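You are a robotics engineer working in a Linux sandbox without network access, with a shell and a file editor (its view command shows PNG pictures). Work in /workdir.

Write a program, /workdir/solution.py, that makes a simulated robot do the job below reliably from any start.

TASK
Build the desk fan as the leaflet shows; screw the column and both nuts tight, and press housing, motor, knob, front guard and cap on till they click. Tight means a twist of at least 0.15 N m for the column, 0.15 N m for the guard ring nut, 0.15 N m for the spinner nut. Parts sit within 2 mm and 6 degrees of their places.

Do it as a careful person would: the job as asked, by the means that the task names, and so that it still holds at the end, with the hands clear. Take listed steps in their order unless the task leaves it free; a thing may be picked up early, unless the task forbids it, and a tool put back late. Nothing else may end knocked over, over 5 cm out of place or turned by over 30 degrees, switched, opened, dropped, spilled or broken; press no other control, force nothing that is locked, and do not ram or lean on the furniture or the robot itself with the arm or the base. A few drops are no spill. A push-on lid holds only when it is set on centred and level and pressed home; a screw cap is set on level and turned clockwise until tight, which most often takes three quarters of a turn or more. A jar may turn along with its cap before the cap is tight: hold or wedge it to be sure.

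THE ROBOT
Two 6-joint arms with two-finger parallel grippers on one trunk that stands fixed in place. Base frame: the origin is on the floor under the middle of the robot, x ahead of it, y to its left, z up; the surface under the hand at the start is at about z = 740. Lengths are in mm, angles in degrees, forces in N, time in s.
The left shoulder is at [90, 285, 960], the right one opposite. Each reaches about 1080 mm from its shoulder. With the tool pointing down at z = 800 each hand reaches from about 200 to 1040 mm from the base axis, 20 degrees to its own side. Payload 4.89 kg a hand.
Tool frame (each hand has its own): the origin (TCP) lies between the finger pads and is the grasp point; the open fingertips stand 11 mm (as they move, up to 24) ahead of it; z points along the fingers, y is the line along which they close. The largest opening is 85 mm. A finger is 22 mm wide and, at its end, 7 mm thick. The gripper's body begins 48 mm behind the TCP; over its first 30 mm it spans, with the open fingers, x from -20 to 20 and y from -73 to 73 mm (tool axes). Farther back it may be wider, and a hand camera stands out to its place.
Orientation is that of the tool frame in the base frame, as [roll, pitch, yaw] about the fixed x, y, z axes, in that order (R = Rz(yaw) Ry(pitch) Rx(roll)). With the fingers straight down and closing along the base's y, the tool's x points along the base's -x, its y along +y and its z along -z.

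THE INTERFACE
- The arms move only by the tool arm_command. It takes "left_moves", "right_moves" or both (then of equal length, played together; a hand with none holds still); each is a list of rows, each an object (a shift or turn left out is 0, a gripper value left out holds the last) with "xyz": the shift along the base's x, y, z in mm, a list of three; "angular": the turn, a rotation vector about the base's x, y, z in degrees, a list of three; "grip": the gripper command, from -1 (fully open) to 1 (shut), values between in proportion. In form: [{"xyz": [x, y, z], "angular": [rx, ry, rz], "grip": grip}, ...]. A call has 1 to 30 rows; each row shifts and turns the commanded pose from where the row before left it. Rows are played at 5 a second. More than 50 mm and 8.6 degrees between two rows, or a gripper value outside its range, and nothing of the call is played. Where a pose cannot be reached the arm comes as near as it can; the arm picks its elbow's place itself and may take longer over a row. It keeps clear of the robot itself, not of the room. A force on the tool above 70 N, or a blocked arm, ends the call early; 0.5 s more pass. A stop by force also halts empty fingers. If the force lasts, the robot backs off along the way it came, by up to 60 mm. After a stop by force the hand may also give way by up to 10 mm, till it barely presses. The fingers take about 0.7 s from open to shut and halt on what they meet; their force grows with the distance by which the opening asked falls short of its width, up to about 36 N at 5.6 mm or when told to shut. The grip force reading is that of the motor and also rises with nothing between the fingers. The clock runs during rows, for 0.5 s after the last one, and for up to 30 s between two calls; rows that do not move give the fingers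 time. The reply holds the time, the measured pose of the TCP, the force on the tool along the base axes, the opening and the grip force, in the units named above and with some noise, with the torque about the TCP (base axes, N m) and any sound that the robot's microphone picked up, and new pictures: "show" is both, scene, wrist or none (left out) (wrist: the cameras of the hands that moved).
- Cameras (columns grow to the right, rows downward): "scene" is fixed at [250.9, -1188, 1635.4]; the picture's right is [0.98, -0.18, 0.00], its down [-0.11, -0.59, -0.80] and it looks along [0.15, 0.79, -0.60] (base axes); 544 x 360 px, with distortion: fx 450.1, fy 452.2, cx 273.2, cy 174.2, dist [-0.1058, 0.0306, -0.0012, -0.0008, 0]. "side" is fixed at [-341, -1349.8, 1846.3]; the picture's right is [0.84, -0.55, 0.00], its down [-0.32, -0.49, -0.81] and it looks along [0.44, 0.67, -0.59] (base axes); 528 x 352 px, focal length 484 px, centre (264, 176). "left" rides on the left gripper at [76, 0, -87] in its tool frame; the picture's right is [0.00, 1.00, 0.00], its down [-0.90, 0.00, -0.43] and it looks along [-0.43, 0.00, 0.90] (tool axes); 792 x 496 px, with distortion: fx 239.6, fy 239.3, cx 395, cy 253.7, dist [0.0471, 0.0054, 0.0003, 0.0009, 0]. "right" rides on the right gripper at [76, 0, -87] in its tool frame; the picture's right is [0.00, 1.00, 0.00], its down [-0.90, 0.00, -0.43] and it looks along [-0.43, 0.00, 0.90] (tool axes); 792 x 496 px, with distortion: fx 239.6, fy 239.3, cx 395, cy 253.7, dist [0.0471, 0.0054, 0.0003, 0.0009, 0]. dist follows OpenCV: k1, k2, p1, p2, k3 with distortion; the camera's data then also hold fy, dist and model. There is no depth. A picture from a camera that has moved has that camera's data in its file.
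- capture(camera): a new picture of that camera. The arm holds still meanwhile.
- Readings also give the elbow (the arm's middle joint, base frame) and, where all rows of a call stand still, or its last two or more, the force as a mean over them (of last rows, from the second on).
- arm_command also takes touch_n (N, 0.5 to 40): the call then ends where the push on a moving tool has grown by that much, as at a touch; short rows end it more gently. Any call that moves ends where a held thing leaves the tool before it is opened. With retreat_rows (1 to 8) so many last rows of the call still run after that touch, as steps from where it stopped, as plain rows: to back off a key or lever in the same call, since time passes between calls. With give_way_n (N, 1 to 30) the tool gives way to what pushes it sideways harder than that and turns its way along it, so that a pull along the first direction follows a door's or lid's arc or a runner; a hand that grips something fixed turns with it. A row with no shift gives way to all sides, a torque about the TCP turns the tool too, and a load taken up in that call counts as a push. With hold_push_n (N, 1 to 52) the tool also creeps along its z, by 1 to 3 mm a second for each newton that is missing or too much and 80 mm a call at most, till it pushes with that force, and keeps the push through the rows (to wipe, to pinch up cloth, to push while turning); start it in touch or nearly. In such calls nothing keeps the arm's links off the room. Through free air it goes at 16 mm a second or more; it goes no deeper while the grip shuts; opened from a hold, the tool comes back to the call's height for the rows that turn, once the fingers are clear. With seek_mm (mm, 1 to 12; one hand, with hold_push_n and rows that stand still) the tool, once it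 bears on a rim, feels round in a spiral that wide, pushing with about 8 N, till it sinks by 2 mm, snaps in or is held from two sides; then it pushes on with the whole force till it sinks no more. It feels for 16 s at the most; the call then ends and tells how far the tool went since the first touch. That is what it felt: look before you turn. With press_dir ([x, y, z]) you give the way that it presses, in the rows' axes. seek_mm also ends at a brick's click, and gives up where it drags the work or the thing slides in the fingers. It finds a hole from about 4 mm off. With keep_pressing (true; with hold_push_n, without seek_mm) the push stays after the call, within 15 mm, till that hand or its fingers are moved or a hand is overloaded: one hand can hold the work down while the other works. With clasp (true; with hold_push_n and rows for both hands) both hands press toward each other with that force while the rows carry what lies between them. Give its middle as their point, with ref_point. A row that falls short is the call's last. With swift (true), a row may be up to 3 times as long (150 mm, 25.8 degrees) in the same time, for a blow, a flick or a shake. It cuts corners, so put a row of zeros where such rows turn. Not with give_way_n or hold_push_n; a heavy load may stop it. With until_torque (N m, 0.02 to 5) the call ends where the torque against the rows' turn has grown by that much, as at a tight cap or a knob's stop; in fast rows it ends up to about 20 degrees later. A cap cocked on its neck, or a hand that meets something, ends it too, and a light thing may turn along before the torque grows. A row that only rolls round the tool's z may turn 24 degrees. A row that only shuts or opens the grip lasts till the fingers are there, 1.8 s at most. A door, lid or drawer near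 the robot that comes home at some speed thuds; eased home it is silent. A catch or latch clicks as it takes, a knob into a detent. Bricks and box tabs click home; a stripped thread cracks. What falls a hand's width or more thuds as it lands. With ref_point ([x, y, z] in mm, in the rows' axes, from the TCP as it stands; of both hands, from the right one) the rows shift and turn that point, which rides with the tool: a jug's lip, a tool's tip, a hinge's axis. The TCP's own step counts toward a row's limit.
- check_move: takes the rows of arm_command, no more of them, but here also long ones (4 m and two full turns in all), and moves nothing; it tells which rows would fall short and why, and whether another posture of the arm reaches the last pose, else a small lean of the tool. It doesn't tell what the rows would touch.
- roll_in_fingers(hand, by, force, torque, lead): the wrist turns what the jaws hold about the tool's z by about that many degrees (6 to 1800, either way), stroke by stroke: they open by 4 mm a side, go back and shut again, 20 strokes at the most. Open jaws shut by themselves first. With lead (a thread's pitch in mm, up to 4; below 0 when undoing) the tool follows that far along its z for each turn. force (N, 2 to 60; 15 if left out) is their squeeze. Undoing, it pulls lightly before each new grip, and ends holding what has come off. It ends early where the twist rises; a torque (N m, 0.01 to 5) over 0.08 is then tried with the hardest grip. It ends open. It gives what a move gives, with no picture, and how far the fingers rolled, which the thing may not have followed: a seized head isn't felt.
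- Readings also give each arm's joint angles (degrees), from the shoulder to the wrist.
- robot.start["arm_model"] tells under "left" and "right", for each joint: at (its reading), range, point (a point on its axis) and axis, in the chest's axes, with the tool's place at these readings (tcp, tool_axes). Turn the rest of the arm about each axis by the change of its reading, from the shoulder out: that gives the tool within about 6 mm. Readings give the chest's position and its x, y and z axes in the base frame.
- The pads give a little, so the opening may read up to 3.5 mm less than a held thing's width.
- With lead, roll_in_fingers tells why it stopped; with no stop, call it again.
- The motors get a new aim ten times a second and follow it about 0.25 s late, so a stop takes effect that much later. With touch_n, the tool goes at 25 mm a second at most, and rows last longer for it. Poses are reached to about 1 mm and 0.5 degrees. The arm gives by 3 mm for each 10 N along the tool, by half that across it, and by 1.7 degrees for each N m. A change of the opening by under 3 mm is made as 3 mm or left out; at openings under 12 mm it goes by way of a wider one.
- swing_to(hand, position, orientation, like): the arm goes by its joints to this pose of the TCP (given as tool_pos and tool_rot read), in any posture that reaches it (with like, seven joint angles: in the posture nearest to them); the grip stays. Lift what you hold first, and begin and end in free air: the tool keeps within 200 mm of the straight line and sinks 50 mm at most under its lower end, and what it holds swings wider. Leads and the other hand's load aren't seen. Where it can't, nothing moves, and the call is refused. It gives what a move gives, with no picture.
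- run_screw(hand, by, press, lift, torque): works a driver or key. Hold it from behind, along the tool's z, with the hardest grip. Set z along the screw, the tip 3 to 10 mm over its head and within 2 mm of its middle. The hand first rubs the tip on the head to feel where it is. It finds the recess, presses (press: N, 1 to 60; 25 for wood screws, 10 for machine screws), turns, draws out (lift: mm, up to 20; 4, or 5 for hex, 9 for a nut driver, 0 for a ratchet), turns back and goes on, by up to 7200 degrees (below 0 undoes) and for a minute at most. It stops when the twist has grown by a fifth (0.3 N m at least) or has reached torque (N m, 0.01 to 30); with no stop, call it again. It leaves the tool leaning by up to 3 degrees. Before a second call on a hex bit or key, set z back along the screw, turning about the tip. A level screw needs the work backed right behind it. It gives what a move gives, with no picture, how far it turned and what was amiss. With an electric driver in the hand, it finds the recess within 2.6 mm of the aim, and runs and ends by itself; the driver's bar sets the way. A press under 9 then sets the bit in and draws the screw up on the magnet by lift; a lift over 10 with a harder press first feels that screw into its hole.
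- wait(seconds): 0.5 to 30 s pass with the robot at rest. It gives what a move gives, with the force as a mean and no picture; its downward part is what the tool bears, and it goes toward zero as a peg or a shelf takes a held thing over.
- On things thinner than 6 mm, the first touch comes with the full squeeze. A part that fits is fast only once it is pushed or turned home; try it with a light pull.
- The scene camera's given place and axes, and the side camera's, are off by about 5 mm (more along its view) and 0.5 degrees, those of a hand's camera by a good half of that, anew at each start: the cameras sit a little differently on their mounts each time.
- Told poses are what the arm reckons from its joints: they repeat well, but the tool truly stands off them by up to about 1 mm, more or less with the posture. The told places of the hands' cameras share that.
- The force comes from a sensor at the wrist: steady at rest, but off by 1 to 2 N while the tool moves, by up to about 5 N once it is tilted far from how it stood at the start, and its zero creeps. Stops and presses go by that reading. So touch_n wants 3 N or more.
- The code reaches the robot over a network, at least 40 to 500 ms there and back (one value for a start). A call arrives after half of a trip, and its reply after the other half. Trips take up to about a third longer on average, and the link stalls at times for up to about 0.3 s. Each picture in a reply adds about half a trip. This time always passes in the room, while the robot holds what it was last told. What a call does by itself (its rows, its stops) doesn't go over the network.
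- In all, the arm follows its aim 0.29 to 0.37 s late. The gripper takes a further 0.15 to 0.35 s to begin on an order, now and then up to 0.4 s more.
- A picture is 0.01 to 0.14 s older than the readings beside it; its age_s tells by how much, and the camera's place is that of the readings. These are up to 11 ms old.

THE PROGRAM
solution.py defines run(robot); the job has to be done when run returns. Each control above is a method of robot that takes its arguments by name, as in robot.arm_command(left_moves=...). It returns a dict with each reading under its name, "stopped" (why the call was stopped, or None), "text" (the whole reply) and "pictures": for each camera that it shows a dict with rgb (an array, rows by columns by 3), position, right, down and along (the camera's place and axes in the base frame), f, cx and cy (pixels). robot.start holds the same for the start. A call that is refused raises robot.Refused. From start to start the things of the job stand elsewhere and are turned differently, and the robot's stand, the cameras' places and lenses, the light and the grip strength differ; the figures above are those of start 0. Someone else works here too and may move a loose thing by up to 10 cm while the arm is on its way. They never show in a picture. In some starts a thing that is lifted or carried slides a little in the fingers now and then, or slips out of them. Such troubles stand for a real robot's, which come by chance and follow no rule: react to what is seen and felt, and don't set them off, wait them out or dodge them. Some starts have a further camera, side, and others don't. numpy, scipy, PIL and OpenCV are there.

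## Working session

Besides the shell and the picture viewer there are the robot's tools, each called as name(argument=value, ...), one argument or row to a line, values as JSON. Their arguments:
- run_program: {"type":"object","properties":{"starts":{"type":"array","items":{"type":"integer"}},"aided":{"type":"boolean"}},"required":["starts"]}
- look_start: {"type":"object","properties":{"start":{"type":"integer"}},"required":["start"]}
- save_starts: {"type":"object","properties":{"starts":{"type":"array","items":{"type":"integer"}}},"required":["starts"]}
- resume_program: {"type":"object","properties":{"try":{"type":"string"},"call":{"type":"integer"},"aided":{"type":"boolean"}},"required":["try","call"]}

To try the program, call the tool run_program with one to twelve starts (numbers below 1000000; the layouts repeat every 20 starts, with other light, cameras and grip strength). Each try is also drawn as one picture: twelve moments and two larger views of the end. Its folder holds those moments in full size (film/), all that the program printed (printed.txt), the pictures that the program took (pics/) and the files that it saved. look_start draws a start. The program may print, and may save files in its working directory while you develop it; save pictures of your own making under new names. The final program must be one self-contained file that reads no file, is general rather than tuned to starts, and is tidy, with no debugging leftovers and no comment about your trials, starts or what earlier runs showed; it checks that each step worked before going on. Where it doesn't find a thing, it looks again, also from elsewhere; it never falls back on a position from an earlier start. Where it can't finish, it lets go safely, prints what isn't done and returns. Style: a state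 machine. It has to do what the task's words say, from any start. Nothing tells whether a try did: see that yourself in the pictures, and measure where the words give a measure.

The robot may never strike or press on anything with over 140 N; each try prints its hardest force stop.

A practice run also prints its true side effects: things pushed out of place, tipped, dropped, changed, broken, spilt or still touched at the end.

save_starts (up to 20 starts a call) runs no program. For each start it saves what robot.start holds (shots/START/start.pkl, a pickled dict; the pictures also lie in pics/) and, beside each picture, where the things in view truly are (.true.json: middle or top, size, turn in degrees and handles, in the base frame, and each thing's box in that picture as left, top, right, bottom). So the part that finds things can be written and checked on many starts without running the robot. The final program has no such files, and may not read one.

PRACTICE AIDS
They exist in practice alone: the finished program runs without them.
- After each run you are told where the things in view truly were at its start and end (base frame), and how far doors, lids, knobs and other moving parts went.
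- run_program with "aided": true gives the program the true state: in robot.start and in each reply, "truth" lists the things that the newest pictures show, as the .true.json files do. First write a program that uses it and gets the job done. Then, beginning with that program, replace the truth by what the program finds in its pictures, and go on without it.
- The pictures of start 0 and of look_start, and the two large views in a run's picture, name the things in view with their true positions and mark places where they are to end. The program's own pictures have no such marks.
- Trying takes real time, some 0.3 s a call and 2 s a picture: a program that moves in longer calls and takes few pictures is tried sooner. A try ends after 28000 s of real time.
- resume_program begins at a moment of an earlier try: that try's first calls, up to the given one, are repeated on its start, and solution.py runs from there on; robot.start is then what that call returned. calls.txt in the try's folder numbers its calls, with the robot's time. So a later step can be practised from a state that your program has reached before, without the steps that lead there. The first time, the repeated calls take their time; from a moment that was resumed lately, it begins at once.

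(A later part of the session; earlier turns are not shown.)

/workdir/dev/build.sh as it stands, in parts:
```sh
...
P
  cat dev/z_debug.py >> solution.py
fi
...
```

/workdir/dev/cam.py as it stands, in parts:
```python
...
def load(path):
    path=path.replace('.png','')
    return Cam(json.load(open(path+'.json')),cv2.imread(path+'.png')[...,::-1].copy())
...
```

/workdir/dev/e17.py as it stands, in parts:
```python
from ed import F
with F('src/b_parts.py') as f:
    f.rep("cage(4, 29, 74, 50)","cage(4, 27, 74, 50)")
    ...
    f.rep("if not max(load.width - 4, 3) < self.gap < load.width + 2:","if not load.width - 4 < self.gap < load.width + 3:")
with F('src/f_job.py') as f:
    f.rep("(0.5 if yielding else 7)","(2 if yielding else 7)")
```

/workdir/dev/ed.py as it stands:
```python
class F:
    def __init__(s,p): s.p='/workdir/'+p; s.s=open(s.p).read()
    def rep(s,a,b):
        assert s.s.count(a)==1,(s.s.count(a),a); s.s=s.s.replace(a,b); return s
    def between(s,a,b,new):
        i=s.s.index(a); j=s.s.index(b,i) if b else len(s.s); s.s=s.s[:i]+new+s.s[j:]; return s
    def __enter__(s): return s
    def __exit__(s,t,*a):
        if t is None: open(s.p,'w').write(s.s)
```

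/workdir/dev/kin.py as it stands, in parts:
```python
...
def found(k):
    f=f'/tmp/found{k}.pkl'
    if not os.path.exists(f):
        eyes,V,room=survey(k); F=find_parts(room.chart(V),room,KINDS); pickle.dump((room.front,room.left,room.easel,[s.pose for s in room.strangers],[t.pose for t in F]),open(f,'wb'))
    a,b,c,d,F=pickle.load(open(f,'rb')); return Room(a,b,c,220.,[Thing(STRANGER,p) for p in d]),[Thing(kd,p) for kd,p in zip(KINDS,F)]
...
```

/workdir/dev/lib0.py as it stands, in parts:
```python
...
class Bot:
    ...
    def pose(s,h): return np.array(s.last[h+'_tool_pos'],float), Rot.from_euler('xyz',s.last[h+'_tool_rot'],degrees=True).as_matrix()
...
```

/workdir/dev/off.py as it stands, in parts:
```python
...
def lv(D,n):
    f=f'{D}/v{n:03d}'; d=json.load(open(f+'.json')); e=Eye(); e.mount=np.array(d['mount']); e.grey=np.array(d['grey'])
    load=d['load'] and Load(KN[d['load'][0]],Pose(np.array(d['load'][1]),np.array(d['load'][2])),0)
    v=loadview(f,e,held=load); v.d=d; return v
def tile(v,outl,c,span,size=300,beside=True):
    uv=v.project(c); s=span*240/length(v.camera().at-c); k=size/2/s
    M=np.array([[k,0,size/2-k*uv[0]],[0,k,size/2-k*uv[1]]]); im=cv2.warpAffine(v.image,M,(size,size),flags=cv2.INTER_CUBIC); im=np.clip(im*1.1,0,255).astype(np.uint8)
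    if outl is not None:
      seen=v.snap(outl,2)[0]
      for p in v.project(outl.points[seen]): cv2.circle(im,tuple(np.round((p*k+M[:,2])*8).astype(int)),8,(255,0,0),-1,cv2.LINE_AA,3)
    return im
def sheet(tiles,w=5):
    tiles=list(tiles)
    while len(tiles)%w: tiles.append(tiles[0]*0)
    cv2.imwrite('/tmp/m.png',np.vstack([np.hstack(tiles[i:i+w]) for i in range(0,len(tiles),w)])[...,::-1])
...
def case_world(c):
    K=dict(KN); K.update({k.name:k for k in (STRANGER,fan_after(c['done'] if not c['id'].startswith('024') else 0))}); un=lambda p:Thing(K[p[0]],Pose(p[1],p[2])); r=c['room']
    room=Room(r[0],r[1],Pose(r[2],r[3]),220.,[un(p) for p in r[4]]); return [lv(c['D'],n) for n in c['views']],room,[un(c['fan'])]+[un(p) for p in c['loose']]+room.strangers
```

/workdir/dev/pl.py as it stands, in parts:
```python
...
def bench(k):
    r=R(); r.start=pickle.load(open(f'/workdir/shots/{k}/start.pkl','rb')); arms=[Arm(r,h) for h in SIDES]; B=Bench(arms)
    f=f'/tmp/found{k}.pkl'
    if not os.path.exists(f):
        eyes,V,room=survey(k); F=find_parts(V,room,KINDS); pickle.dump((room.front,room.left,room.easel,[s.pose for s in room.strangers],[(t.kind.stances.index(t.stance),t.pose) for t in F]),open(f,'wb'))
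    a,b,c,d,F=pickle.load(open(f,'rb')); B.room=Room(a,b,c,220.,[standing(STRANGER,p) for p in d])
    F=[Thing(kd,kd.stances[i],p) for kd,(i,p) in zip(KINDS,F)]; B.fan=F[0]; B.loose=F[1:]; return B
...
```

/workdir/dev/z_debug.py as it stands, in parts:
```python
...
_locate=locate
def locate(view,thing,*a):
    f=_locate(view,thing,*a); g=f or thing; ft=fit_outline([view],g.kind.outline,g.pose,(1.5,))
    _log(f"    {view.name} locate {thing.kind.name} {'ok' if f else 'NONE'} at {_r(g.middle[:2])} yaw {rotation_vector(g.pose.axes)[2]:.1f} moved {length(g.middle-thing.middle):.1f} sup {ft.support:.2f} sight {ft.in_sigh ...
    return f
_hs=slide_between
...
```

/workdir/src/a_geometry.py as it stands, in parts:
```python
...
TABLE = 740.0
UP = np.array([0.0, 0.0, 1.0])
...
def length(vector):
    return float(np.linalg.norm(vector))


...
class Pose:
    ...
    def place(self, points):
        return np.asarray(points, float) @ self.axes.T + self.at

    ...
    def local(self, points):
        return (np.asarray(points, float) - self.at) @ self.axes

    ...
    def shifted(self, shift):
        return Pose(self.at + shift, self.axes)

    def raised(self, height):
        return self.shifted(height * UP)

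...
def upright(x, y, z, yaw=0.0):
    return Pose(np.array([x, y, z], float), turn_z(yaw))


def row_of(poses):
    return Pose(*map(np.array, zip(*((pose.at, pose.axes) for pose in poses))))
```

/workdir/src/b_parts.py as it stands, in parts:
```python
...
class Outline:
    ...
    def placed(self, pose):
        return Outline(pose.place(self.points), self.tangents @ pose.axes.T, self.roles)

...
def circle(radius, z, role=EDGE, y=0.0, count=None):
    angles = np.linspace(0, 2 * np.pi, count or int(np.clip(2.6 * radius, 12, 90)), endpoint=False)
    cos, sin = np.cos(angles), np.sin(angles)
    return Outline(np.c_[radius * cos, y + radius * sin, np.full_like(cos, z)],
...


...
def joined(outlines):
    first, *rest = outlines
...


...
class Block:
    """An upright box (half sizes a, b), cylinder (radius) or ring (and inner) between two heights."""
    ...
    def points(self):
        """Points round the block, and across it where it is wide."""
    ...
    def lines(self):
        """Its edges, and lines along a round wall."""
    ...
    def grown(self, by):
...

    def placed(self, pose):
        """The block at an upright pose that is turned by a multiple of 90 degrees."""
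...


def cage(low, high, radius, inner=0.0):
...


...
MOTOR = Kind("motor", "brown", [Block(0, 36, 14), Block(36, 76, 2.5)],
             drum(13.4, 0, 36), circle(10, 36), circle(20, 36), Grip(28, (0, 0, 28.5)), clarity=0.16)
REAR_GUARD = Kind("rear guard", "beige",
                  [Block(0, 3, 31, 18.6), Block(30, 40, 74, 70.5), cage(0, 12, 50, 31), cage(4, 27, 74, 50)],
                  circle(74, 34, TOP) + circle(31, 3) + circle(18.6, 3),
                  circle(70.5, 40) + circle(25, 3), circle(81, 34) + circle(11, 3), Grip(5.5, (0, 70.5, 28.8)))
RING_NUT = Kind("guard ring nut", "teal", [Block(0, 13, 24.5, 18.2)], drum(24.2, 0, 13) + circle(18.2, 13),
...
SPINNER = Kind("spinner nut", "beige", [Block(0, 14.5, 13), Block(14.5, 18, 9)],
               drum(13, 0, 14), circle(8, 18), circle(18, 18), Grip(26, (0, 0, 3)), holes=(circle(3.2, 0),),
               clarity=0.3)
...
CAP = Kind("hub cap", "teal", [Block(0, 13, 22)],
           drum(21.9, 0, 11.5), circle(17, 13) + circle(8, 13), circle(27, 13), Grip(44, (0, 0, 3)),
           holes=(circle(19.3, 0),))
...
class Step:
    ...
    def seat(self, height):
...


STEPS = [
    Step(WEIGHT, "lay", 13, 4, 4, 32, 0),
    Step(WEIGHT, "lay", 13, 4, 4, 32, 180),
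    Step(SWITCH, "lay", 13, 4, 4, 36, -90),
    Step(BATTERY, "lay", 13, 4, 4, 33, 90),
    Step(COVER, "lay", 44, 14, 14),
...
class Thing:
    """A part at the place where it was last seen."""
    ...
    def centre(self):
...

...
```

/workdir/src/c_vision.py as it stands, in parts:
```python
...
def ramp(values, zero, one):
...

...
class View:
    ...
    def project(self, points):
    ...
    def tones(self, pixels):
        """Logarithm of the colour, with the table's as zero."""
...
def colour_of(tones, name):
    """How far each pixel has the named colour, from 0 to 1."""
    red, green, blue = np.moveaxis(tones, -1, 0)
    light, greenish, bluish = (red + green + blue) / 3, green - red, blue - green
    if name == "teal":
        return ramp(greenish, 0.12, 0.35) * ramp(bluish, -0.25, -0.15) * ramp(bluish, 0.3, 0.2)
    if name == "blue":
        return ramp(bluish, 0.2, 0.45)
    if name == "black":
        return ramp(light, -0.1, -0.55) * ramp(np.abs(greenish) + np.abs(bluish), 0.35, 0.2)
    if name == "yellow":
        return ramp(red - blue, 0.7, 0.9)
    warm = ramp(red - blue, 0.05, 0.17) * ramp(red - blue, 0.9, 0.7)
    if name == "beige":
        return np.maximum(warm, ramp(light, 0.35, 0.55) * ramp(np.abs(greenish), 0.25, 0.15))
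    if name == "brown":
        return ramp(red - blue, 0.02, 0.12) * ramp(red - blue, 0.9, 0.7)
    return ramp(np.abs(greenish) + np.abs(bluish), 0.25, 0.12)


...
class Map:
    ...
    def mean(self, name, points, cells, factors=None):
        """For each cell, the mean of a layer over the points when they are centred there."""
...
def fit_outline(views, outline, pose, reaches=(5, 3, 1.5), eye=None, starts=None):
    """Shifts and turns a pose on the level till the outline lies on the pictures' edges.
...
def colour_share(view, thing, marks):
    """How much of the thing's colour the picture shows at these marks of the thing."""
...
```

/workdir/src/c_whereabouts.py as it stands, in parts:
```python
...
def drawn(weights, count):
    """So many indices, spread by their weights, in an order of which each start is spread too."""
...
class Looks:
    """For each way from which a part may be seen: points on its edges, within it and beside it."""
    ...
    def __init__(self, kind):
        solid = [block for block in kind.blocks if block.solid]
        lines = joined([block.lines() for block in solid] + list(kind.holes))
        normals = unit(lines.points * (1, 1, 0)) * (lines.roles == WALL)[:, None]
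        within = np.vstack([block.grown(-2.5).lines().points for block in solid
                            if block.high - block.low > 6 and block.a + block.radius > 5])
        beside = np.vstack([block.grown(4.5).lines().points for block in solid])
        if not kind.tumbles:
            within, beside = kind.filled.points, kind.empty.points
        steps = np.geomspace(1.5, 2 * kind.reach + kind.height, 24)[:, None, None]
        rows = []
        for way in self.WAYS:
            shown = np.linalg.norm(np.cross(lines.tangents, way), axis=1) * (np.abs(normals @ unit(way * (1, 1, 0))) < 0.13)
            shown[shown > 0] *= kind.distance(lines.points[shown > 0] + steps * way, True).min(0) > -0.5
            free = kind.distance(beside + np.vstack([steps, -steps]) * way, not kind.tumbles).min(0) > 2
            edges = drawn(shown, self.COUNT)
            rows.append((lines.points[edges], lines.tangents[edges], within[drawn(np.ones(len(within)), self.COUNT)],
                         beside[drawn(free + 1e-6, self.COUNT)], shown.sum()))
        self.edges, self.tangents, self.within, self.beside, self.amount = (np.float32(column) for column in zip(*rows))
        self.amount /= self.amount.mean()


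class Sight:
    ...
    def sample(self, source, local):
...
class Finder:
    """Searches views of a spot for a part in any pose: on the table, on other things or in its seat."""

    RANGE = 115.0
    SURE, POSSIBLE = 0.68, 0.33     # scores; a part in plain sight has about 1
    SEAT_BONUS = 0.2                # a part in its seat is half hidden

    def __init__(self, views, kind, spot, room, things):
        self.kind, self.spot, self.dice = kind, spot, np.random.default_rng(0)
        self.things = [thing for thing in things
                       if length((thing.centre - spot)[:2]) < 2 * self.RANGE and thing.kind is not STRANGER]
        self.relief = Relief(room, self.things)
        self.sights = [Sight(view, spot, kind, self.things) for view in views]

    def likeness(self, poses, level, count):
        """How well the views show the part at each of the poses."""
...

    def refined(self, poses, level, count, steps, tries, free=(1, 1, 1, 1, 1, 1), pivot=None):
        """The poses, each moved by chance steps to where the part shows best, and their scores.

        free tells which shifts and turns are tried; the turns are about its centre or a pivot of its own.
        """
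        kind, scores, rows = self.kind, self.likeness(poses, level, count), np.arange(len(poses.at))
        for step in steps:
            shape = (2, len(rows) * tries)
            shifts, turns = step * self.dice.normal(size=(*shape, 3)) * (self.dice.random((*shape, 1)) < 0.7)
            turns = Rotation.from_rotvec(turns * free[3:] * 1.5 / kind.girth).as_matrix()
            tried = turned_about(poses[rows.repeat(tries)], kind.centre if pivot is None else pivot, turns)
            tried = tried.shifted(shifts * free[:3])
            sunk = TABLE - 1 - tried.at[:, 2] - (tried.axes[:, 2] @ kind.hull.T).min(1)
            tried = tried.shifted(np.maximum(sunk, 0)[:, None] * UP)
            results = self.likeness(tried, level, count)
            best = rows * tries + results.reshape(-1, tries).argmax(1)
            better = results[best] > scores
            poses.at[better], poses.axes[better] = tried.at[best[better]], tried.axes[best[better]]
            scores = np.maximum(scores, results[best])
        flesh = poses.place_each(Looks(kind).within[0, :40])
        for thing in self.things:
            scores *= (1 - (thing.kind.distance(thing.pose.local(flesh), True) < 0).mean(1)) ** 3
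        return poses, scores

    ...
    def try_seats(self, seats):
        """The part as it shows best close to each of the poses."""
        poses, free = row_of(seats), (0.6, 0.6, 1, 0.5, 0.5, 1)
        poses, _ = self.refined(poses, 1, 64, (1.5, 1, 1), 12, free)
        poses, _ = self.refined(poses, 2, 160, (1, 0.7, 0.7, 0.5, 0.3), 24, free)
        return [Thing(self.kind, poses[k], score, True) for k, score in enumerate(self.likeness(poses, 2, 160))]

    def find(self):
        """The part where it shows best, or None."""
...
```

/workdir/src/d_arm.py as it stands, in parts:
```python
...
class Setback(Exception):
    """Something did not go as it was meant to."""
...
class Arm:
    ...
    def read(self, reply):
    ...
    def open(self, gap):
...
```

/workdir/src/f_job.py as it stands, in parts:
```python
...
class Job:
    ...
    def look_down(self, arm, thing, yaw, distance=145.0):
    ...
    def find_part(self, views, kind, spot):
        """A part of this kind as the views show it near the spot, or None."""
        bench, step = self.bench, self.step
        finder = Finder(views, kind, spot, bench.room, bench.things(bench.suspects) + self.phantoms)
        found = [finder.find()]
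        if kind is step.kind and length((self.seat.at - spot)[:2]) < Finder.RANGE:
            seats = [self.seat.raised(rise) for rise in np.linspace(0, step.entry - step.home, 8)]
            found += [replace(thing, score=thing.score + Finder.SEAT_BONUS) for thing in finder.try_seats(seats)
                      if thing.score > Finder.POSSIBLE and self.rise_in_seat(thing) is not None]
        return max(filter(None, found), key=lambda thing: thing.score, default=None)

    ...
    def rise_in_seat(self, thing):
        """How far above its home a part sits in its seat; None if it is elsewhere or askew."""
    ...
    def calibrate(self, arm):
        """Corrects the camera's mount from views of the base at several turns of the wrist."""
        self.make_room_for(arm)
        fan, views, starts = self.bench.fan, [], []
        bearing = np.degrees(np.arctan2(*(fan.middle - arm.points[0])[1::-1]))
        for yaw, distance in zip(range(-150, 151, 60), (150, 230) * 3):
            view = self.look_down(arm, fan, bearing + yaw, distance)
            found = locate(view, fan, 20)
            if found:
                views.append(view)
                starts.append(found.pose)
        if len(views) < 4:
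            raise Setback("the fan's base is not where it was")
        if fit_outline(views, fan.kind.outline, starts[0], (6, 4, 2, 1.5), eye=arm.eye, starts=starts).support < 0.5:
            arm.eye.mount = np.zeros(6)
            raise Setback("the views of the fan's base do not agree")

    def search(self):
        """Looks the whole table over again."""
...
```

```bash
cd /workdir; python3 - <<'E'
import re,glob,collections
R=collections.defaultdict(list)
for d in sorted(glob.glob('runs/032*')):
    for l in open(d+'/log.txt'):
        m=re.match(r'SEAT (\w+) (\d+) (.*?) (\d) (.*)',l)
        if m: R[int(m[2]),m[3],m[1]].append(m[5].replace(' rise ','/').replace(' tilt ','/t')+f'({m[4]})')
for k in sorted(R): print(k,R[k])
E
grep -n "locate\|SETBACK" runs/032_start3/log.txt | head -24 | cut -c1-170; grep -B6 -A6 SETBACK runs/032_start10/log.txt | cut -c1-190
```

```text
(0, 'ballast weight', 'in') ['0.90/-0.5/t1(5)', '0.85/-0.1/t2(5)', '0.83/0.1/t4(5)']
(1, 'ballast weight', 'in') ['0.79/-0.6/t1(5)', '0.76/-0.4/t1(5)', '0.82/-0.0/t2(5)']
(1, 'ballast weight', 'out') ['0.10/-2.4/t4(5)', '0.10/-1.7/t2(5)', '0.13/8.5/t5(5)']
(2, 'speed switch', 'in') ['0.82/-1.7/t6(5)', '0.85/-2.0/t3(5)', '0.93/-2.1/t3(5)']
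(2, 'speed switch', 'out') ['0.05/2.8/t5(5)', '0.02/4.8/t2(5)', '0.01/3.8/t2(5)']
(3, 'battery pack', 'in') ['0.89/0.3/t5(5)', '0.79/0.5/t1(5)', '0.73/0.6/t6(5)']
(3, 'battery pack', 'out') ['0.00/0.0/t0(5)', '0.00/0.0/t0(5)', '0.00/0.0/t0(5)']
(4, 'base cover', 'in') ['1.09/-1.1/t1(5)', '0.86/-1.7/t1(5)', '0.90/-1.0/t1(5)']
(4, 'base cover', 'out') ['0.30/-2.4/t2(5)', '0.29/-2.7/t2(5)', '0.28/-1.4/t1(5)']
(5, 'speed knob', 'in') ['1.12/-0.2/t3(5)', '1.02/0.0/t2(5)', '1.11/0.1/t3(5)']
(5, 'speed knob', 'out') ['0.00/0.0/t0(5)', '0.00/0.0/t0(5)', '0.00/0.0/t0(5)']
(6, 'column', 'in') ['0.88/-0.8/t0(5)', '0.80/-1.1/t0(5)', '0.84/-0.3/t0(5)']
(6, 'column', 'out') ['0.01/11.5/t4(5)', '0.01/9.2/t3(5)', '0.01/12.4/t3(5)']
(7, 'motor housing', 'in') ['0.88/-0.1/t1(5)', '0.88/0.1/t1(5)', '0.92/-0.2/t1(5)']
(7, 'motor housing', 'out') ['0.01/3.7/t4(5)', '0.01/4.3/t2(5)', '0.00/4.0/t2(5)']
(8, 'motor', 'in') ['0.65/-0.1/t2(5)', '0.59/0.0/t1(5)', '0.70/0.5/t1(5)']
(8, 'motor', 'out') ['0.47/-4.5/t3(5)', '0.47/-3.8/t0(5)', '0.47/-4.3/t4(5)']
(9, 'rear guard', 'in') ['0.67/-4.5/t0(5)', '0.54/-4.9/t0(5)', '0.59/-4.6/t0(5)']
(9, 'rear guard', 'out') ['0.08/-1.6/t1(5)', '0.08/-1.5/t2(5)', '0.07/-1.1/t2(5)']
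(10, 'guard ring nut', 'in') ['0.80/-0.7/t1(5)', '0.76/0.0/t1(5)', '0.81/-0.4/t2(5)']
(10, 'guard ring nut', 'out') ['0.00/3.3/t0(5)', '0.00/21.8/t4(5)', '0.00/2.6/t5(5)']
(11, 'propeller', 'in') ['0.76/-0.2/t1(5)', '0.79/-0.2/t2(5)', '0.84/-0.5/t2(5)']
(11, 'propeller', 'out') ['0.02/20.1/t2(5)', '0.02/24.2/t2(5)', '0.02/23.9/t1(5)']
(12, 'spinner nut', 'in') ['0.75/0.4/t9(5)', '0.66/0.3/t7(5)', '0.72/0.3/t8(5)']
(12, 'spinner nut', 'out') ['0.00/9.1/t4(5)', 'None(5)', 'None(5)']
(13, 'front guard', 'in') ['0.97/0.9/t0(5)', '0.83/0.6/t1(5)', '1.03/1.0/t0(5)']
(13, 'front guard', 'out') ['0.59/-8.8/t0(5)', '0.39/-5.8/t3(5)', '0.64/-9.1/t0(5)']
(14, 'hub cap', 'in') ['0.64/-2.9/t7(5)', '0.55/-2.4/t3(5)', '0.46/-2.8/t3(5)']
(14, 'hub cap', 'out') ['0.00/1.7/t8(5)', '0.01/2.0/t8(5)', '0.00/2.1/t9(5)']
5:    v013 locate fan ok at [549.2, 37.7] yaw -13.9 moved 5.9 sup 0.99 sight 0.91 col 1.00/0.00 err [0.2, 3.7, 0.0] tyaw -14.0 tilt 0 foot 740.0
6:    v014 locate fan ok at [546.6, 37.3] yaw -14.0 moved 3.5 sup 0.99 sight 1.00 col 1.00/0.00 err [-2.4, 3.3, 0.0] tyaw -14.0 tilt 0 foot 740.0
7:    v015 locate fan ok at [545.7, 34.9] yaw -13.9 moved 1.7 sup 0.98 sight 0.94 col 1.00/0.00 err [-3.3, 0.9, 0.0] tyaw -14.0 tilt 0 foot 740.0
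8:    v016 locate fan ok at [547.0, 32.9] yaw -13.9 moved 3.6 sup 0.99 sight 1.00 col 1.00/0.00 err [-2.0, -1.1, 0.0] tyaw -14.0 tilt 0 foot 740.0
9:    v017 locate fan ok at [549.9, 33.0] yaw -13.9 moved 6.2 sup 0.99 sight 0.89 col 0.98/0.00 err [0.9, -1.0, 0.0] tyaw -14.0 tilt 0 foot 740.0
10:    v018 locate fan ok at [550.8, 35.3] yaw -13.9 moved 6.8 sup 0.99 sight 1.00 col 1.00/0.00 err [1.8, 1.3, 0.0] tyaw -14.0 tilt 0 foot 740.0
12:    v019 locate fan NONE at [544.0, 35.0] yaw -16.0 moved 0.0 sup 0.21 sight 0.95 col 0.69/0.23 err [-5.0, 1.0, 0.0] tyaw -14.0 tilt 0 foot 740.0
13:    v020 locate fan ok at [552.0, 38.7] yaw -14.0 moved 8.8 sup 0.47 sight 0.99 col 0.73/0.01 err [3.0, 4.7, 0.0] tyaw -14.0 tilt 0 foot 740.0
14:    v021 locate fan NONE at [544.0, 35.0] yaw -16.0 moved 0.0 sup 0.24 sight 0.94 col 0.84/0.31 err [-5.0, 1.0, 0.0] tyaw -14.0 tilt 0 foot 740.0
15:    v022 locate fan ok at [543.9, 36.7] yaw -13.9 moved 1.7 sup 0.35 sight 1.00 col 0.86/0.00 err [-5.1, 2.7, 0.0] tyaw -14.0 tilt 0 foot 740.0
16:    v023 locate fan NONE at [544.0, 35.0] yaw -16.0 moved 0.0 sup 0.34 sight 0.94 col 0.94/0.18 err [-5.0, 1.0, 0.0] tyaw -14.0 tilt 0 foot 740.0
17:    v024 locate fan NONE at [544.0, 35.0] yaw -16.0 moved 0.0 sup 0.22 sight 1.00 col 0.74/0.31 err [-5.0, 1.0, 0.0] tyaw -14.0 tilt 0 foot 740.0
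18:  SETBACK the fan's base is not where it was
24:    v037 locate fan ok at [548.2, 35.1] yaw -13.9 moved 2.2 sup 0.99 sight 0.92 col 0.99/0.00 err [-0.8, 1.1, 0.0] tyaw -14.0 tilt 0 foot 740.0
25:    v038 locate fan ok at [548.2, 35.4] yaw -13.8 moved 2.2 sup 0.99 sight 1.00 col 1.00/0.00 err [-0.8, 1.4, 0.0] tyaw -14.0 tilt 0 foot 740.0
26:    v039 locate fan ok at [548.4, 35.1] yaw -13.8 moved 2.4 sup 0.99 sight 0.93 col 1.00/0.00 err [-0.6, 1.1, 0.0] tyaw -14.0 tilt 0 foot 740.0
27:    v040 locate fan ok at [548.2, 35.0] yaw -13.8 moved 2.2 sup 0.99 sight 1.00 col 1.00/0.00 err [-0.8, 1.0, 0.0] tyaw -14.0 tilt 0 foot 740.0
28:    v041 locate fan ok at [548.0, 35.1] yaw -13.8 moved 2.1 sup 0.99 sight 0.91 col 1.00/0.00 err [-1.0, 1.1, 0.0] tyaw -14.0 tilt 0 foot 740.0
29:    v042 locate fan ok at [548.2, 35.3] yaw -13.8 moved 2.2 sup 0.99 sight 1.00 col 1.00/0.00 err [-0.8, 1.3, 0.0] tyaw -14.0 tilt 0 foot 740.0
31:    v043 locate fan NONE at [546.0, 35.0] yaw -12.0 moved 0.0 sup 0.25 sight 0.93 col 0.75/0.21 err [-3.0, 1.0, 0.0] tyaw -14.0 tilt 0 foot 740.0
32:    v044 locate fan ok at [552.8, 37.5] yaw -13.9 moved 7.3 sup 0.41 sight 1.00 col 0.90/0.00 err [3.8, 3.5, 0.0] tyaw -14.0 tilt 0 foot 740.0
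33:    v045 locate fan ok at [550.7, 38.6] yaw -16.5 moved 5.9 sup 0.42 sight 0.93 col 0.94/0.13 err [1.7, 4.6, 0.0] tyaw -14.0 tilt 0 foot 740.0
34:    v046 locate fan ok at [543.7, 36.6] yaw -13.9 moved 2.8 sup 0.38 sight 1.00 col 0.88/0.00 err [-5.3, 2.6, 0.0] tyaw -14.0 tilt 0 foot 740.0
35:    v047 locate fan NONE at [546.0, 35.0] yaw -12.0 moved 0.0 sup 0.40 sight 0.94 col 0.91/0.07 err [-3.0, 1.0, 0.0] tyaw -14.0 tilt 0 foot 740.0
      c415 r 6x {'hold_push_n': 18} p[699.1, -7.9, 924.9] r[-179.8, 0.0, 0.5] F[-1.9, -1.7, 17.3] T[-0.07, 0.22, 0.04] g28.1
      c416 r 6x {'hold_push_n': 28} p[699.0, -8.2, 924.0] r[-179.8, -0.2, 0.5] F[-3.4, -2.9, 27.3] T[-0.05, 0.21, 0.02] g28.1 heard: snap
[8] release c416 t936 real 613 h 131.8 (start 133 home 132)
      c421 r 1x {} p[699.2, -8.1, 924.1] r[-179.8, 0.2, 1.0] F[0.6, -0.5, 0.2] T[0.05, 0.08, 0.04] g37.7
[8] verify c422 t944 real 620 
    v120 locate fan ok at [699.4, -7.2] yaw -89.5 moved 0.8 sup 0.93 sight 1.00 col 0.91/0.00 err [0.4, 0.8, 75.0] tyaw -88.0 tilt 0 foot 740.0
  SETBACK the motor does not show in its seat
[8] recover c424 t947 real 622 
      c426 r 1x {} p[623.7, -8.6, 966.2] r[179.7, -0.1, 0.9] F[1.3, 0.0, 0.1] T[0.0, 0.17, 0.02] g37.7
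[8] study c427 t953 real 624 
      c428 r 1x {} p[623.8, -8.9, 1005.9] r[179.7, -0.1, 0.9] F[0.9, -0.2, 0.1] T[0.0, 0.13, 0.02] g85.1
    case_125 motor 5 views spot [700.0, -8.0, 887.0] FOUND [700.0, -8.0, 911.0] t0 score 0.79 err [0.5, 0.0, 0.6] tyaw -66.0 tilt 0 foot 872.0
[8] choose c438 t974 real 639 
```

```bash
cd /workdir/dev; grep -n "mount\|SETBACK\|set_up" ../runs/032_start3/log.txt | cut -c1-150; grep -h "mount" ../runs/03[01]*/log.txt | awk '{print $5}' | tr -d ',' | sort -n | tr '\n' ' '
cat > seat.py <<'E'
from off import *
def seatcases(rx):
    import re
    for f in sorted(glob.glob('/workdir/runs/032*/seat_*.pkl')):
        if re.search(rx,f):
            c=pickle.load(open(f,'rb')); c['D']=f.rsplit('/',1)[0]; c['id']=f[18:]; yield c
if __name__=='__main__':
    T=[]
    for c in list(seatcases('start1/seat_in_09')):
        V,room,things=case_world(c); st=STEPS[c['done']]; seat=things[0].pose@st.seat(st.home)
        for v in V[:2]: T.append(tile(v,circle(74,34,count=24).placed(seat)+circle(74,40,count=24).placed(seat),seat.at+25*UP,95,600))
    sheet(T,2)
E
python3 seat.py
```

```text
1:[0] set_up c0 t0 real 0 
11:    mount right [0.08, 2.26, 1.88, 0.06, -0.06, -0.16]
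18:  SETBACK the fan's base is not where it was
20:[0] set_up c58 t128 real 84 
30:    mount right [0.09, 1.79, 1.64, -0.08, -0.14, 0.0]
37:    mount left [-1.03, 0.89, 9.38, -0.03, -0.09, 0.06]
220:      c408 l 30x {'hold_push_n': 8, 'until_torque': 0.13} p[549.5, 36.7, 843.9] r[180.0, 0.2, 137.6] F[0.5, 0.2, 1.0] T[0.01, -0.06, -0.16] g28.1 
225:      c412 l 30x {'hold_push_n': 14, 'until_torque': 0.24} p[549.6, 36.4, 844.0] r[179.9, 0.2, -49.6] F[1.2, 1.0, 0.9] T[-0.07, 0.07, -0.27] g28.1
327:      c579 r 30x {'hold_push_n': 8, 'until_torque': 0.13} p[548.6, 38.8, 910.8] r[179.6, -0.1, -24.6] F[0.0, -0.4, 0.1] T[0.07, -0.09, -0.14] g47.
332:      c583 r 30x {'hold_push_n': 14, 'until_torque': 0.24} p[549.3, 39.2, 908.5] r[179.9, -0.3, 0.7] F[-0.3, -0.2, 0.5] T[-0.04, 0.0, -0.22] g47.6
401:      c693 r 30x {'hold_push_n': 8, 'until_torque': 0.13} p[549.4, 40.5, 962.7] r[180.0, -0.2, -66.8] F[0.1, -0.2, 0.6] T[0.05, 0.0, -0.1] g25.5 s
406:      c697 r 30x {'hold_push_n': 14, 'until_torque': 0.24} p[549.5, 40.4, 962.6] r[-179.8, -0.4, -3.7] F[-0.2, -0.2, -0.1] T[-0.03, 0.03, -0.06] g
-7.24 -5.09 -4.81 -4.48 -4.11 -2.98 -2.92 -2.9 -2.73 -1.95 -1.42 -1.33 -0.8 -0.38 -0.04 0.01 0.13 0.57 0.88 1.01 1.08 1.4 1.75 2.18 2.37 3.76 3.77 5.32 5.39 5.55 5.82 7.28 8 8 8 8 8 8 8 8 8 8 8 8 8 8 8 8 8 8 8 8 8 8 8 8 8 8 8 8 8 8 8 8 8 8 8 8 8 8 8 14 14 14 14 14 14 14 14 14 14 14 14 14 14 14 14 14 14 14 14 14 14 14 14 14 14 14 14 14 14 14 14 14 14 14 14 14 14 14 
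```

View /tmp/m.png

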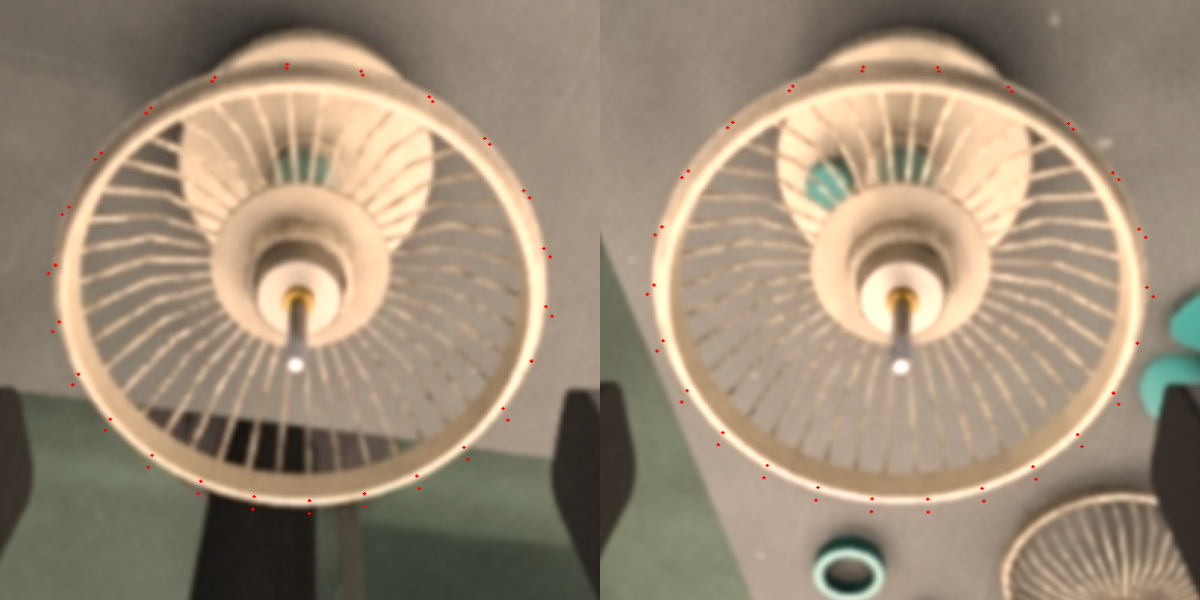

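```bash
cd /workdir/dev; cat > t.py <<'E'
from seat import *
from dataclasses import replace
C=list(seatcases('seat_in_09'))
W=[case_world(c) for c in C]
G=REAR_GUARD
for rims in ([Block(30,40,74,70.5)],[Block(30,40,71.5,68)],[Block(30,40,72,67.5)],[Block(30,40,71.5,68),Block(30,34,74,71.5)],[Block(30,40,71,67.5),Block(30,34,74,71)],[Block(29,40,71.5,67.5),Block(29,34,74,71.5)],[Block(31,40,71.5,68.5),Block(31,34,74,71.5)],[Block(30,40,73,68)]):
    k=replace(G,blocks=[G.blocks[0]]+rims+G.blocks[2:]); out=[]
    for c,(V,room,things) in zip(C,W):
        st=STEPS[9]; seat=things[0].pose@st.seat(st.home); f=Finder(V,k,c['spot'],room,things)
        t=max(f.try_seats([seat.raised(r) for r in (-4,0,3)]),key=lambda t:t.score); out.append(f'{t.score:.2f}/{t.pose.at[2]-seat.at[2]:.1f}')
    print([(b.low,b.high,b.radius,b.inner) for b in rims],out)
E
python3 t.py
```

```text
[(30, 40, 74, 70.5)] ['0.67/-4.4', '0.54/-4.8', '0.60/-4.8']
[(30, 40, 71.5, 68)] ['0.69/-1.7', '0.51/-1.4', '0.57/-1.6']
[(30, 40, 72, 67.5)] ['0.69/-1.6', '0.53/-1.7', '0.58/-1.5']
[(30, 40, 71.5, 68), (30, 34, 74, 71.5)] ['0.71/-1.8', '0.52/-1.7', '0.60/-1.6']
[(30, 40, 71, 67.5), (30, 34, 74, 71)] ['0.72/-1.3', '0.53/-1.1', '0.61/-1.3']
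[(29, 40, 71.5, 67.5), (29, 34, 74, 71.5)] ['0.70/-0.7', '0.52/-1.2', '0.59/-1.3']
[(31, 40, 71.5, 68.5), (31, 34, 74, 71.5)] ['0.68/-2.1', '0.51/-1.8', '0.56/-2.0']
[(30, 40, 73, 68)] ['0.68/-2.1', '0.53/-2.0', '0.59/-2.1']
```

```bash
cd /workdir/dev; python3 - <<'E'
from ed import F
with F('src/b_parts.py') as f:
    f.rep('''[Block(0, 3, 31, 18.6), Block(30, 40, 74, 70.5), cage(0, 12, 50, 31), cage(4, 27, 74, 50)],''',
          '''[Block(0, 3, 31, 18.6), Block(29, 40, 71.5, 67.5), Block(29, 34, 74, 71.5),
                   cage(0, 12, 50, 31), cage(4, 27, 74, 50)],''')
    f.rep("circle(70.5, 40) + circle(25, 3)","circle(69.7, 40) + circle(25, 3)")
E
cat > t.py <<'E'
from off import *
import re
T=[]
for d in sorted(glob.glob('/workdir/runs/03[012]*')):
    L=open(d+'/log.txt').read().split('\n')
    for i,l in enumerate(L):
        if l.startswith('[8] verify'):
            m=re.search(r'v(\d+) locate fan ok at \[(.*?), (.*?)\]',L[i+1])
            if not m: continue
            v=lv(d,int(m[1])); th=Thing(MOTOR,upright(float(m[2]),float(m[3]),740+132)); px=v.project(th.pose.place(MOTOR.filled.points))
            tn=v.tones(px).mean(0); print(d[-11:],'%.2f'%colour_share(v,th,MOTOR.filled),tn.round(2),v.sample(px).mean(0).round(),v.eye.grey.round())
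            if len(T)<4 or d.endswith('032_start10'): T.append(tile(v,MOTOR.filled.placed(th.pose),th.pose.at+36*UP,35,240))
sheet(T)
E
python3 t.py
```

```text
030_start10 0.99 [0.22 0.14 0.1 ] [183. 172. 152.] [144. 148. 136.]
030_start11 1.00 [0.34 0.26 0.21] [172. 165. 148.] [119. 125. 117.]
030_start13 0.98 [ 0.08 -0.   -0.05] [102.  97.  87.] [92. 96. 91.]
030_start15 1.00 [0.22 0.13 0.08] [158. 147. 131.] [124. 127. 119.]
030_start16 1.00 [ 0.12  0.04 -0.01] [141. 134. 127.] [122. 127. 127.]
/030_start4 1.00 [0.41 0.32 0.27] [126. 119. 107.] [80. 84. 79.]
/030_start5 1.00 [0.57 0.47 0.43] [185. 176. 157.] [100. 106.  98.]
/030_start9 1.00 [0.53 0.44 0.4 ] [205. 198. 181.] [116. 123. 117.]
031_start12 0.96 [ 0.05 -0.03 -0.08] [100.  98.  92.] [ 94. 101.  99.]
031_start14 1.00 [0.25 0.16 0.11] [116. 108.  97.] [88. 90. 85.]
031_start17 1.00 [0.63 0.54 0.49] [209. 206. 194.] [107. 116. 115.]
031_start18 1.00 [0.29 0.2  0.15] [122. 124. 118.] [88. 99. 99.]
031_start19 0.85 [0.74 0.66 0.63] [235. 227. 210.] [107. 113. 108.]
/032_start1 0.85 [0.47 0.4  0.37] [167. 155. 136.] [101. 101.  92.]
032_start10 0.26 [0.54 0.49 0.53] [252. 249. 236.] [144. 148. 136.]
/032_start3 0.84 [0.58 0.5  0.47] [213. 205. 189.] [116. 120. 114.]
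```

View /tmp/m.png

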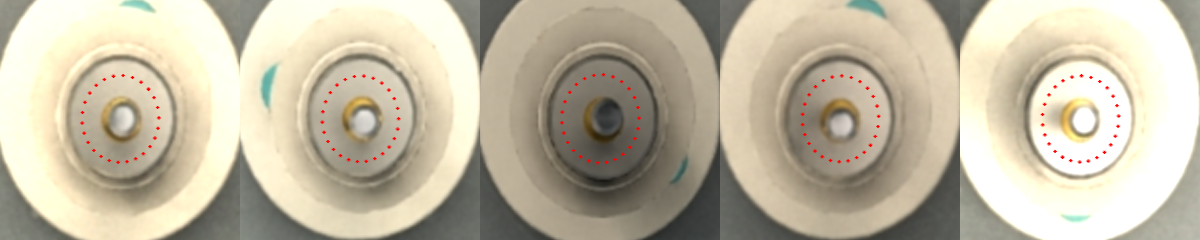

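```bash
cd /workdir/dev; python3 - <<'E'
from ed import F
with F('src/c_vision.py') as f:
    f.between('''    warm = ramp(red - blue, 0.05''','''    return ramp(np.abs(greenish) + np.abs(bluish), 0.25''','''    if name in ("beige", "brown"):
        warm = ramp(red - blue, *((0.05, 0.17) if name == "beige" else (0.02, 0.12))) * ramp(red - blue, 0.9, 0.7)
        glaring = ramp(light, 0.35, 0.55) * ramp(np.abs(greenish), 0.25, 0.15)
        return np.maximum(warm, glaring)
''')
with F('src/c_whereabouts.py') as f:
    f.rep('''free=(1, 1, 1, 1, 1, 1), pivot=None):''','''free=(1, 1, 1, 1, 1, 1), floor=TABLE - 1):''')
    f.rep('''        free tells which shifts and turns are tried; the turns are about its centre or a pivot of its own.
''','''        free tells which shifts and turns are tried.
''')
    f.rep('''kind.centre if pivot is None else pivot, turns)
            tried = tried.shifted(shifts * free[:3])
            sunk = TABLE - 1 - tried''','''kind.centre, turns).shifted(shifts * free[:3])
            sunk = floor - tried''')
    f.rep('''        poses, free = row_of(seats), (0.6, 0.6, 1, 0.5, 0.5, 1)
        poses, _ = self.refined(poses, 1, 64, (1.5, 1, 1), 12, free)
        poses, _ = self.refined(poses, 2, 160, (1, 0.7, 0.7, 0.5, 0.3), 24, free)
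''','''        poses, free, floor = row_of(seats), (0.6, 0.6, 1, 0.5, 0.5, 1), seats[0].at[2] - 2.5
        poses, _ = self.refined(poses, 1, 64, (1.5, 1, 1), 12, free, floor)
        poses, _ = self.refined(poses, 2, 160, (1, 0.7, 0.7, 0.5, 0.3), 24, free, floor)
''')
    f.rep('''close to each of the poses."""''','''close to each of the poses, of which the first is the lowest."""''')
with F('src/f_job.py') as f:
    f.between('''        fan, views, starts = self.bench.fan, [], []''','''            arm.eye.mount = np.zeros(6)''','''        fan = self.bench.fan
        bearing = np.degrees(np.arctan2(*(fan.middle - arm.points[0])[1::-1]))
        views = [self.look_down(arm, fan, bearing + yaw, distance)
                 for yaw, distance in zip(range(-150, 151, 60), (150, 230) * 3)]
        trials = []
        for depth in (0, -6, 6, -12, 12):
            arm.eye.mount = np.array([0.0, 0, depth, 0, 0, 0])
            trials.append((arm.eye.mount, [(view, found) for view in views if (found := locate(view, fan, 20))]))
        arm.eye.mount, finds = max(trials, key=lambda trial: sum(found.score for _, found in trial[1]))
        views, starts = [view for view, _ in finds], [found.pose for _, found in finds]
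        if (len(finds) < 4
                or fit_outline(views, fan.kind.outline, starts[0], (6, 4, 2, 1.5), arm.eye, starts).support < 0.5):
''')
    f.rep('''raise Setback("the views of the fan's base do not agree")''','''raise Setback("the fan's base is not where it was")''')
with F('dev/z_debug.py') as f:
    f.rep('''    f=_locate(view,thing,*a); g=f''','''    f=_locate(view,thing,*a)
    if a==(20,): return f
    g=f''')
E
cat > t.py <<'E'
from seat import *
import multiprocessing as mp
cv2.setNumThreads(1)
def one(c):
    V,room,things=case_world(c); st=STEPS[c['done']]; seat=things[0].pose@st.seat(st.home); f=Finder(V,st.kind,c['spot'],room,things)
    T=[t for t in f.try_seats([seat.raised(r) for r in np.linspace(0,st.entry-st.home,8)]) if length((t.centre-seat.at)[:2])<3 and t.tilt<9]
    t=max(T,key=lambda t:t.score,default=None); g=f.find()
    return (c['done'],c['id'].split('_')[-2]),(f'{t.score:.2f}/{t.centre[2]-seat.place(st.kind.centre)[2]:.1f}' if t else '-')+(f' (free {g.score:.2f} off {length(g.centre-seat.place(st.kind.centre)):.0f})' if g else '')
R={}
for k,v in mp.Pool(2).map(one,list(seatcases('_(00|01|04|08|09|12|13|14)'))): R.setdefault(k,[]).append(v)
for k in sorted(R): print(k,R[k])
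E
python3 t.py
cat > t2.py <<'E'
from off import *
D='/workdir/runs/032_start3'
for ns in (range(19,25),range(13,19)):
    V=[lv(D,n) for n in ns]; e=V[0].eye
    for v in V: v.eye=e
    fan=Thing(BASE,upright(544,35,740,-16))
    for depth in (0,-6,6,-12,12):
        e.mount=np.array([0.,0,depth,0,0,0]); t0=time.time(); F=[locate(v,fan,20) for v in V]; print(depth,[f and round(float(f.score),2) for f in F],round(time.time()-t0,1))
E
python3 t2.py
```

```text
(0, 'in') ['0.90/-0.5 (free 0.90 off 1)', '0.85/-0.1 (free 0.87 off 1)', '0.83/0.1 (free 0.85 off 1)']
(1, 'in') ['0.79/-0.6 (free 0.80 off 1)', '0.76/-0.4 (free 0.81 off 1)', '0.82/-0.0 (free 0.83 off 1)']
(1, 'out') ['0.08/1.9 (free 0.46 off 66)', '0.10/-0.6 (free 0.42 off 66)', '0.13/8.5']
(4, 'in') ['1.09/-0.7 (free 1.09 off 2)', '0.86/-1.6 (free 0.87 off 2)', '0.91/-1.3 (free 0.91 off 2)']
(4, 'out') ['0.29/-1.3', '0.28/-1.6', '0.28/-0.3']
(8, 'in') ['0.65/-0.1', '0.65/0.1', '0.70/0.5']
(8, 'out') ['0.42/-2.4 (free 0.36 off 20)', '0.43/-2.4 (free 0.35 off 20)', '0.42/-2.4 (free 0.35 off 21)']
(9, 'in') ['0.74/-0.3 (free 0.74 off 1)', '0.54/-0.9 (free 0.56 off 1)', '0.62/-0.8 (free 0.62 off 2)']
(9, 'out') ['0.06/-1.9', '0.07/-1.6', '0.06/-0.3']
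(12, 'in') ['0.75/0.4 (free 0.77 off 4)', '0.66/0.3 (free 0.69 off 3)', '0.72/0.3 (free 0.76 off 3)']
(12, 'out') ['0.00/16.9', '0.00/13.4', '0.00/12.4']
(13, 'in') ['0.99/0.9 (free 1.00 off 1)', '0.86/0.3 (free 0.86 off 1)', '1.05/0.5 (free 1.07 off 1)']
(13, 'out') ['0.36/-2.4 (free 0.97 off 52)', '0.30/-2.1 (free 1.05 off 52)', '0.35/-2.3 (free 1.04 off 52)']
(14, 'in') ['0.61/-1.9 (free 0.60 off 4)', '0.54/-1.6 (free 0.45 off 2)', '0.43/-1.8 (free 0.44 off 4)']
(14, 'out') ['0.00/1.7', '0.01/2.0', '0.00/2.1']
0 [None, 1.22, None, 1.86, None, None] 0.9
-6 [None, 1.13, None, None, 1.05, None] 0.9
6 [1.86, 1.78, 1.88, 1.87, 1.85, 1.84] 0.9
-12 [None, 1.0, None, None, None, None] 0.9
12 [1.92, 1.88, 1.9, 1.91, 1.89, 1.92] 0.9
0 [1.99, 1.99, 1.98, 1.99, 1.97, 1.99] 0.9
-6 [1.48, 1.99, 1.55, 1.98, 1.45, 1.98] 0.9
6 [1.81, 1.99, 1.87, 1.99, 1.84, 1.99] 0.9
-12 [None, 1.99, None, 1.61, None, 1.93] 1.0
12 [None, 1.83, None, 1.82, None, 1.74] 0.9
```

```bash
cd /workdir/dev; python3 - <<'E'
from ed import F
with F('src/c_whereabouts.py') as f:
    f.rep('''        if not kind.tumbles:
            within, beside = kind.filled.points, kind.empty.points
''','''        self.flesh = within[drawn(np.ones(len(within)), 40)]
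        if not kind.tumbles:
            within, beside = kind.filled.points, kind.empty.points
            self.flesh = joined(circle((block.radius + (block.inner or 0.4 * block.radius)) / 2,
                                       (block.low + block.high) / 2, count=16) for block in kind.blocks).points
''')
    f.rep('''        within = np.vstack([block.grown(-2.5).lines().points for block in solid
                            if block.high - block.low > 6 and block.a + block.radius > 5])''','''        within = np.vstack([block.grown(-2.5).lines().points for block in solid
                            if block.high - block.low > 6 and block.a + block.radius > 5])''')
    f.rep('''Looks(kind).within[0, :40])''','''Looks(kind).flesh)''')
    f.rep('''thing.pose.local(flesh), True) < 0)''','''thing.pose.local(flesh), kind.tumbles) < 0)''')
    f.rep('''        return [Thing(self.kind, poses[k], score, True) for k, score in enumerate(self.likeness(poses, 2, 160))]
''','''        least = self.LIKE_THE_FAN if self.kind.colour in ("beige", "brown") else self.POSSIBLE
        return [Thing(self.kind, poses[k], score + self.HALF_HIDDEN, True)
                for k, score in enumerate(self.likeness(poses, 2, 160)) if score > least]
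''')
    f.rep('''    SEAT_BONUS = 0.2                # a part in its seat is half hidden
''','''    LIKE_THE_FAN = 0.48             # what an empty seat may score for a part of its own colour
    HALF_HIDDEN = 0.25              # what a part in its seat scores less
''')
with F('src/f_job.py') as f:
    f.between('''            found += [replace(thing, score=thing.score''','''        return max(filter''','''            found += [thing for thing in finder.try_seats(seats) if self.rise_in_seat(thing) is not None]
''')
E
cat > t2.py <<'E'
from seat import *
from dataclasses import replace
for rx,G,done,opts in (('seat_in_14',CAP,14,([Block(0,13,22)],[Block(0,11.5,22),Block(11.5,13,12)],[Block(0,11.5,22),cage(11.5,13,20)],[Block(0,11,22),cage(11,13,20)])),
     ('seat_in_12',SPINNER,12,([Block(0,14.5,13),Block(14.5,18,9)],[Block(0,14,13),cage(14,18,9)],[Block(0,13,13),cage(13,18,10)],[Block(0,13.5,13),Block(13.5,17,10),cage(17,18,6)]))):
  C=list(seatcases(rx)); W=[case_world(c) for c in C]
  for bl in opts:
    k=replace(G,blocks=bl); out=[]
    for c,(V,room,things) in zip(C,W):
        st=STEPS[done]; seat=things[0].pose@st.seat(st.home); f=Finder(V,k,c['spot'],room,things)
        t=max(f.try_seats([seat.raised(r) for r in (0,1,3)]),key=lambda t:t.score); out.append(f'{t.score-.25:.2f}/{t.centre[2]-k.centre[2]-seat.at[2]:.1f}/t{t.tilt:.0f}')
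    print([(b.low,b.high,b.radius,b.solid) for b in bl],out)
E
python3 t2.py; sed -i "s/seatcases('_(00|01|04|08|09|12|13|14)')/seatcases('_(04|09|11|13)')/" t.py; python3 t.py; python3 fp.py 02,03 'guard$|cover|propeller' | tail -1 | cut -c1-2500
```

```text
[(0, 13, 22, True)] ['0.60/-1.3/t3', '0.54/-1.9/t2', '0.44/-2.1/t1']
[(0, 11.5, 22, True), (11.5, 13, 12, True)] ['0.46/-1.4/t3', '0.43/-1.1/t3', '0.34/-1.0/t4']
[(0, 11.5, 22, True), (11.5, 13, 20, False)] ['0.67/-1.4/t3', '0.58/-0.7/t5', '0.49/-1.3/t3']
[(0, 11, 22, True), (11, 13, 20, False)] ['0.69/-1.0/t4', '0.59/-1.1/t4', '0.51/-1.0/t4']
[(0, 14.5, 13, True), (14.5, 18, 9, True)] ['0.74/0.1/t7', '0.66/0.6/t10', '0.72/0.3/t8']
[(0, 14, 13, True), (14, 18, 9, False)] ['0.95/0.2/t9', '0.87/0.6/t10', '0.94/0.5/t10']
[(0, 13, 13, True), (13, 18, 10, False)] ['0.96/0.5/t9', '0.87/0.8/t5', '0.95/1.0/t9']
[(0, 13.5, 13, True), (13.5, 17, 10, True), (17, 18, 6, False)] ['0.82/0.6/t6', '0.74/0.5/t4', '0.82/0.4/t5']
(4, 'in') ['1.34/-0.7 (free 0.73 off 2)', '1.11/-1.6 (free 0.58 off 2)', '1.16/-1.3 (free 0.59 off 1)']
(4, 'out') ['-', '-', '- (free 0.48 off 7)']
(9, 'in') ['0.99/-0.3 (free 0.51 off 1)', '0.79/-0.9 (free 0.38 off 3)', '0.87/-0.8 (free 0.44 off 1)']
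(9, 'out') ['-', '-', '-']
(11, 'in') ['1.01/-0.2 (free 0.82 off 0)', '1.04/-0.5 (free 0.85 off 1)', '1.09/-0.4 (free 0.87 off 1)']
(11, 'out') ['-', '-', '-']
(13, 'in') ['1.24/0.9 (free 0.95 off 1)', '1.11/0.3 (free 0.87 off 0)', '1.30/0.5 (free 1.05 off 1)']
(13, 'out') ['- (free 0.47 off 11)', '- (free 0.36 off 10)', '- (free 0.38 off 10)']
over 1.06 | over 1.05 | over 1.04 | over 1.11 | over 1.13 | over 1.07 | over 0.87 | over 1.14 | uard 0.99 | uard 0.90 | uard 0.95 | uard 1.09 | 025s9:133 t guard NONE | uard 1.59 | uard 1.42 | uard 1.39 | uard 1.41 | uard 1.58 | uard 1.42 | uard 1.41 | uard 1.42 | uard 1.58 | uard 1.41 | uard 1.00 | uard 1.10 | uard 1.17 | uard 1.48 | uard 1.44 | uard 1.43 | uard 1.42 | uard 1.42 | uard 1.43 | uard 1.43 | uard 1.45 | uard 1.17 | ller 1.00 | ller 1.08 | ller 0.98 | ller 1.06 | BAD 031s14:174 opeller s0.75 e[-2,-2,-2] t1/1 | uard 1.04 | uard 1.09 | uard 1.01 | uard 0.95 | uard 0.86 | uard 1.00 | uard 0.97 | uard 1.01 | uard 0.58 | 025s4:143 r guard NONE | uard 0.66 | uard 0.62 | uard 1.04 | uard 1.00 | uard 1.11 | uard 0.59 | uard 0.51 | uard 0.49 | uard 0.63 59
```

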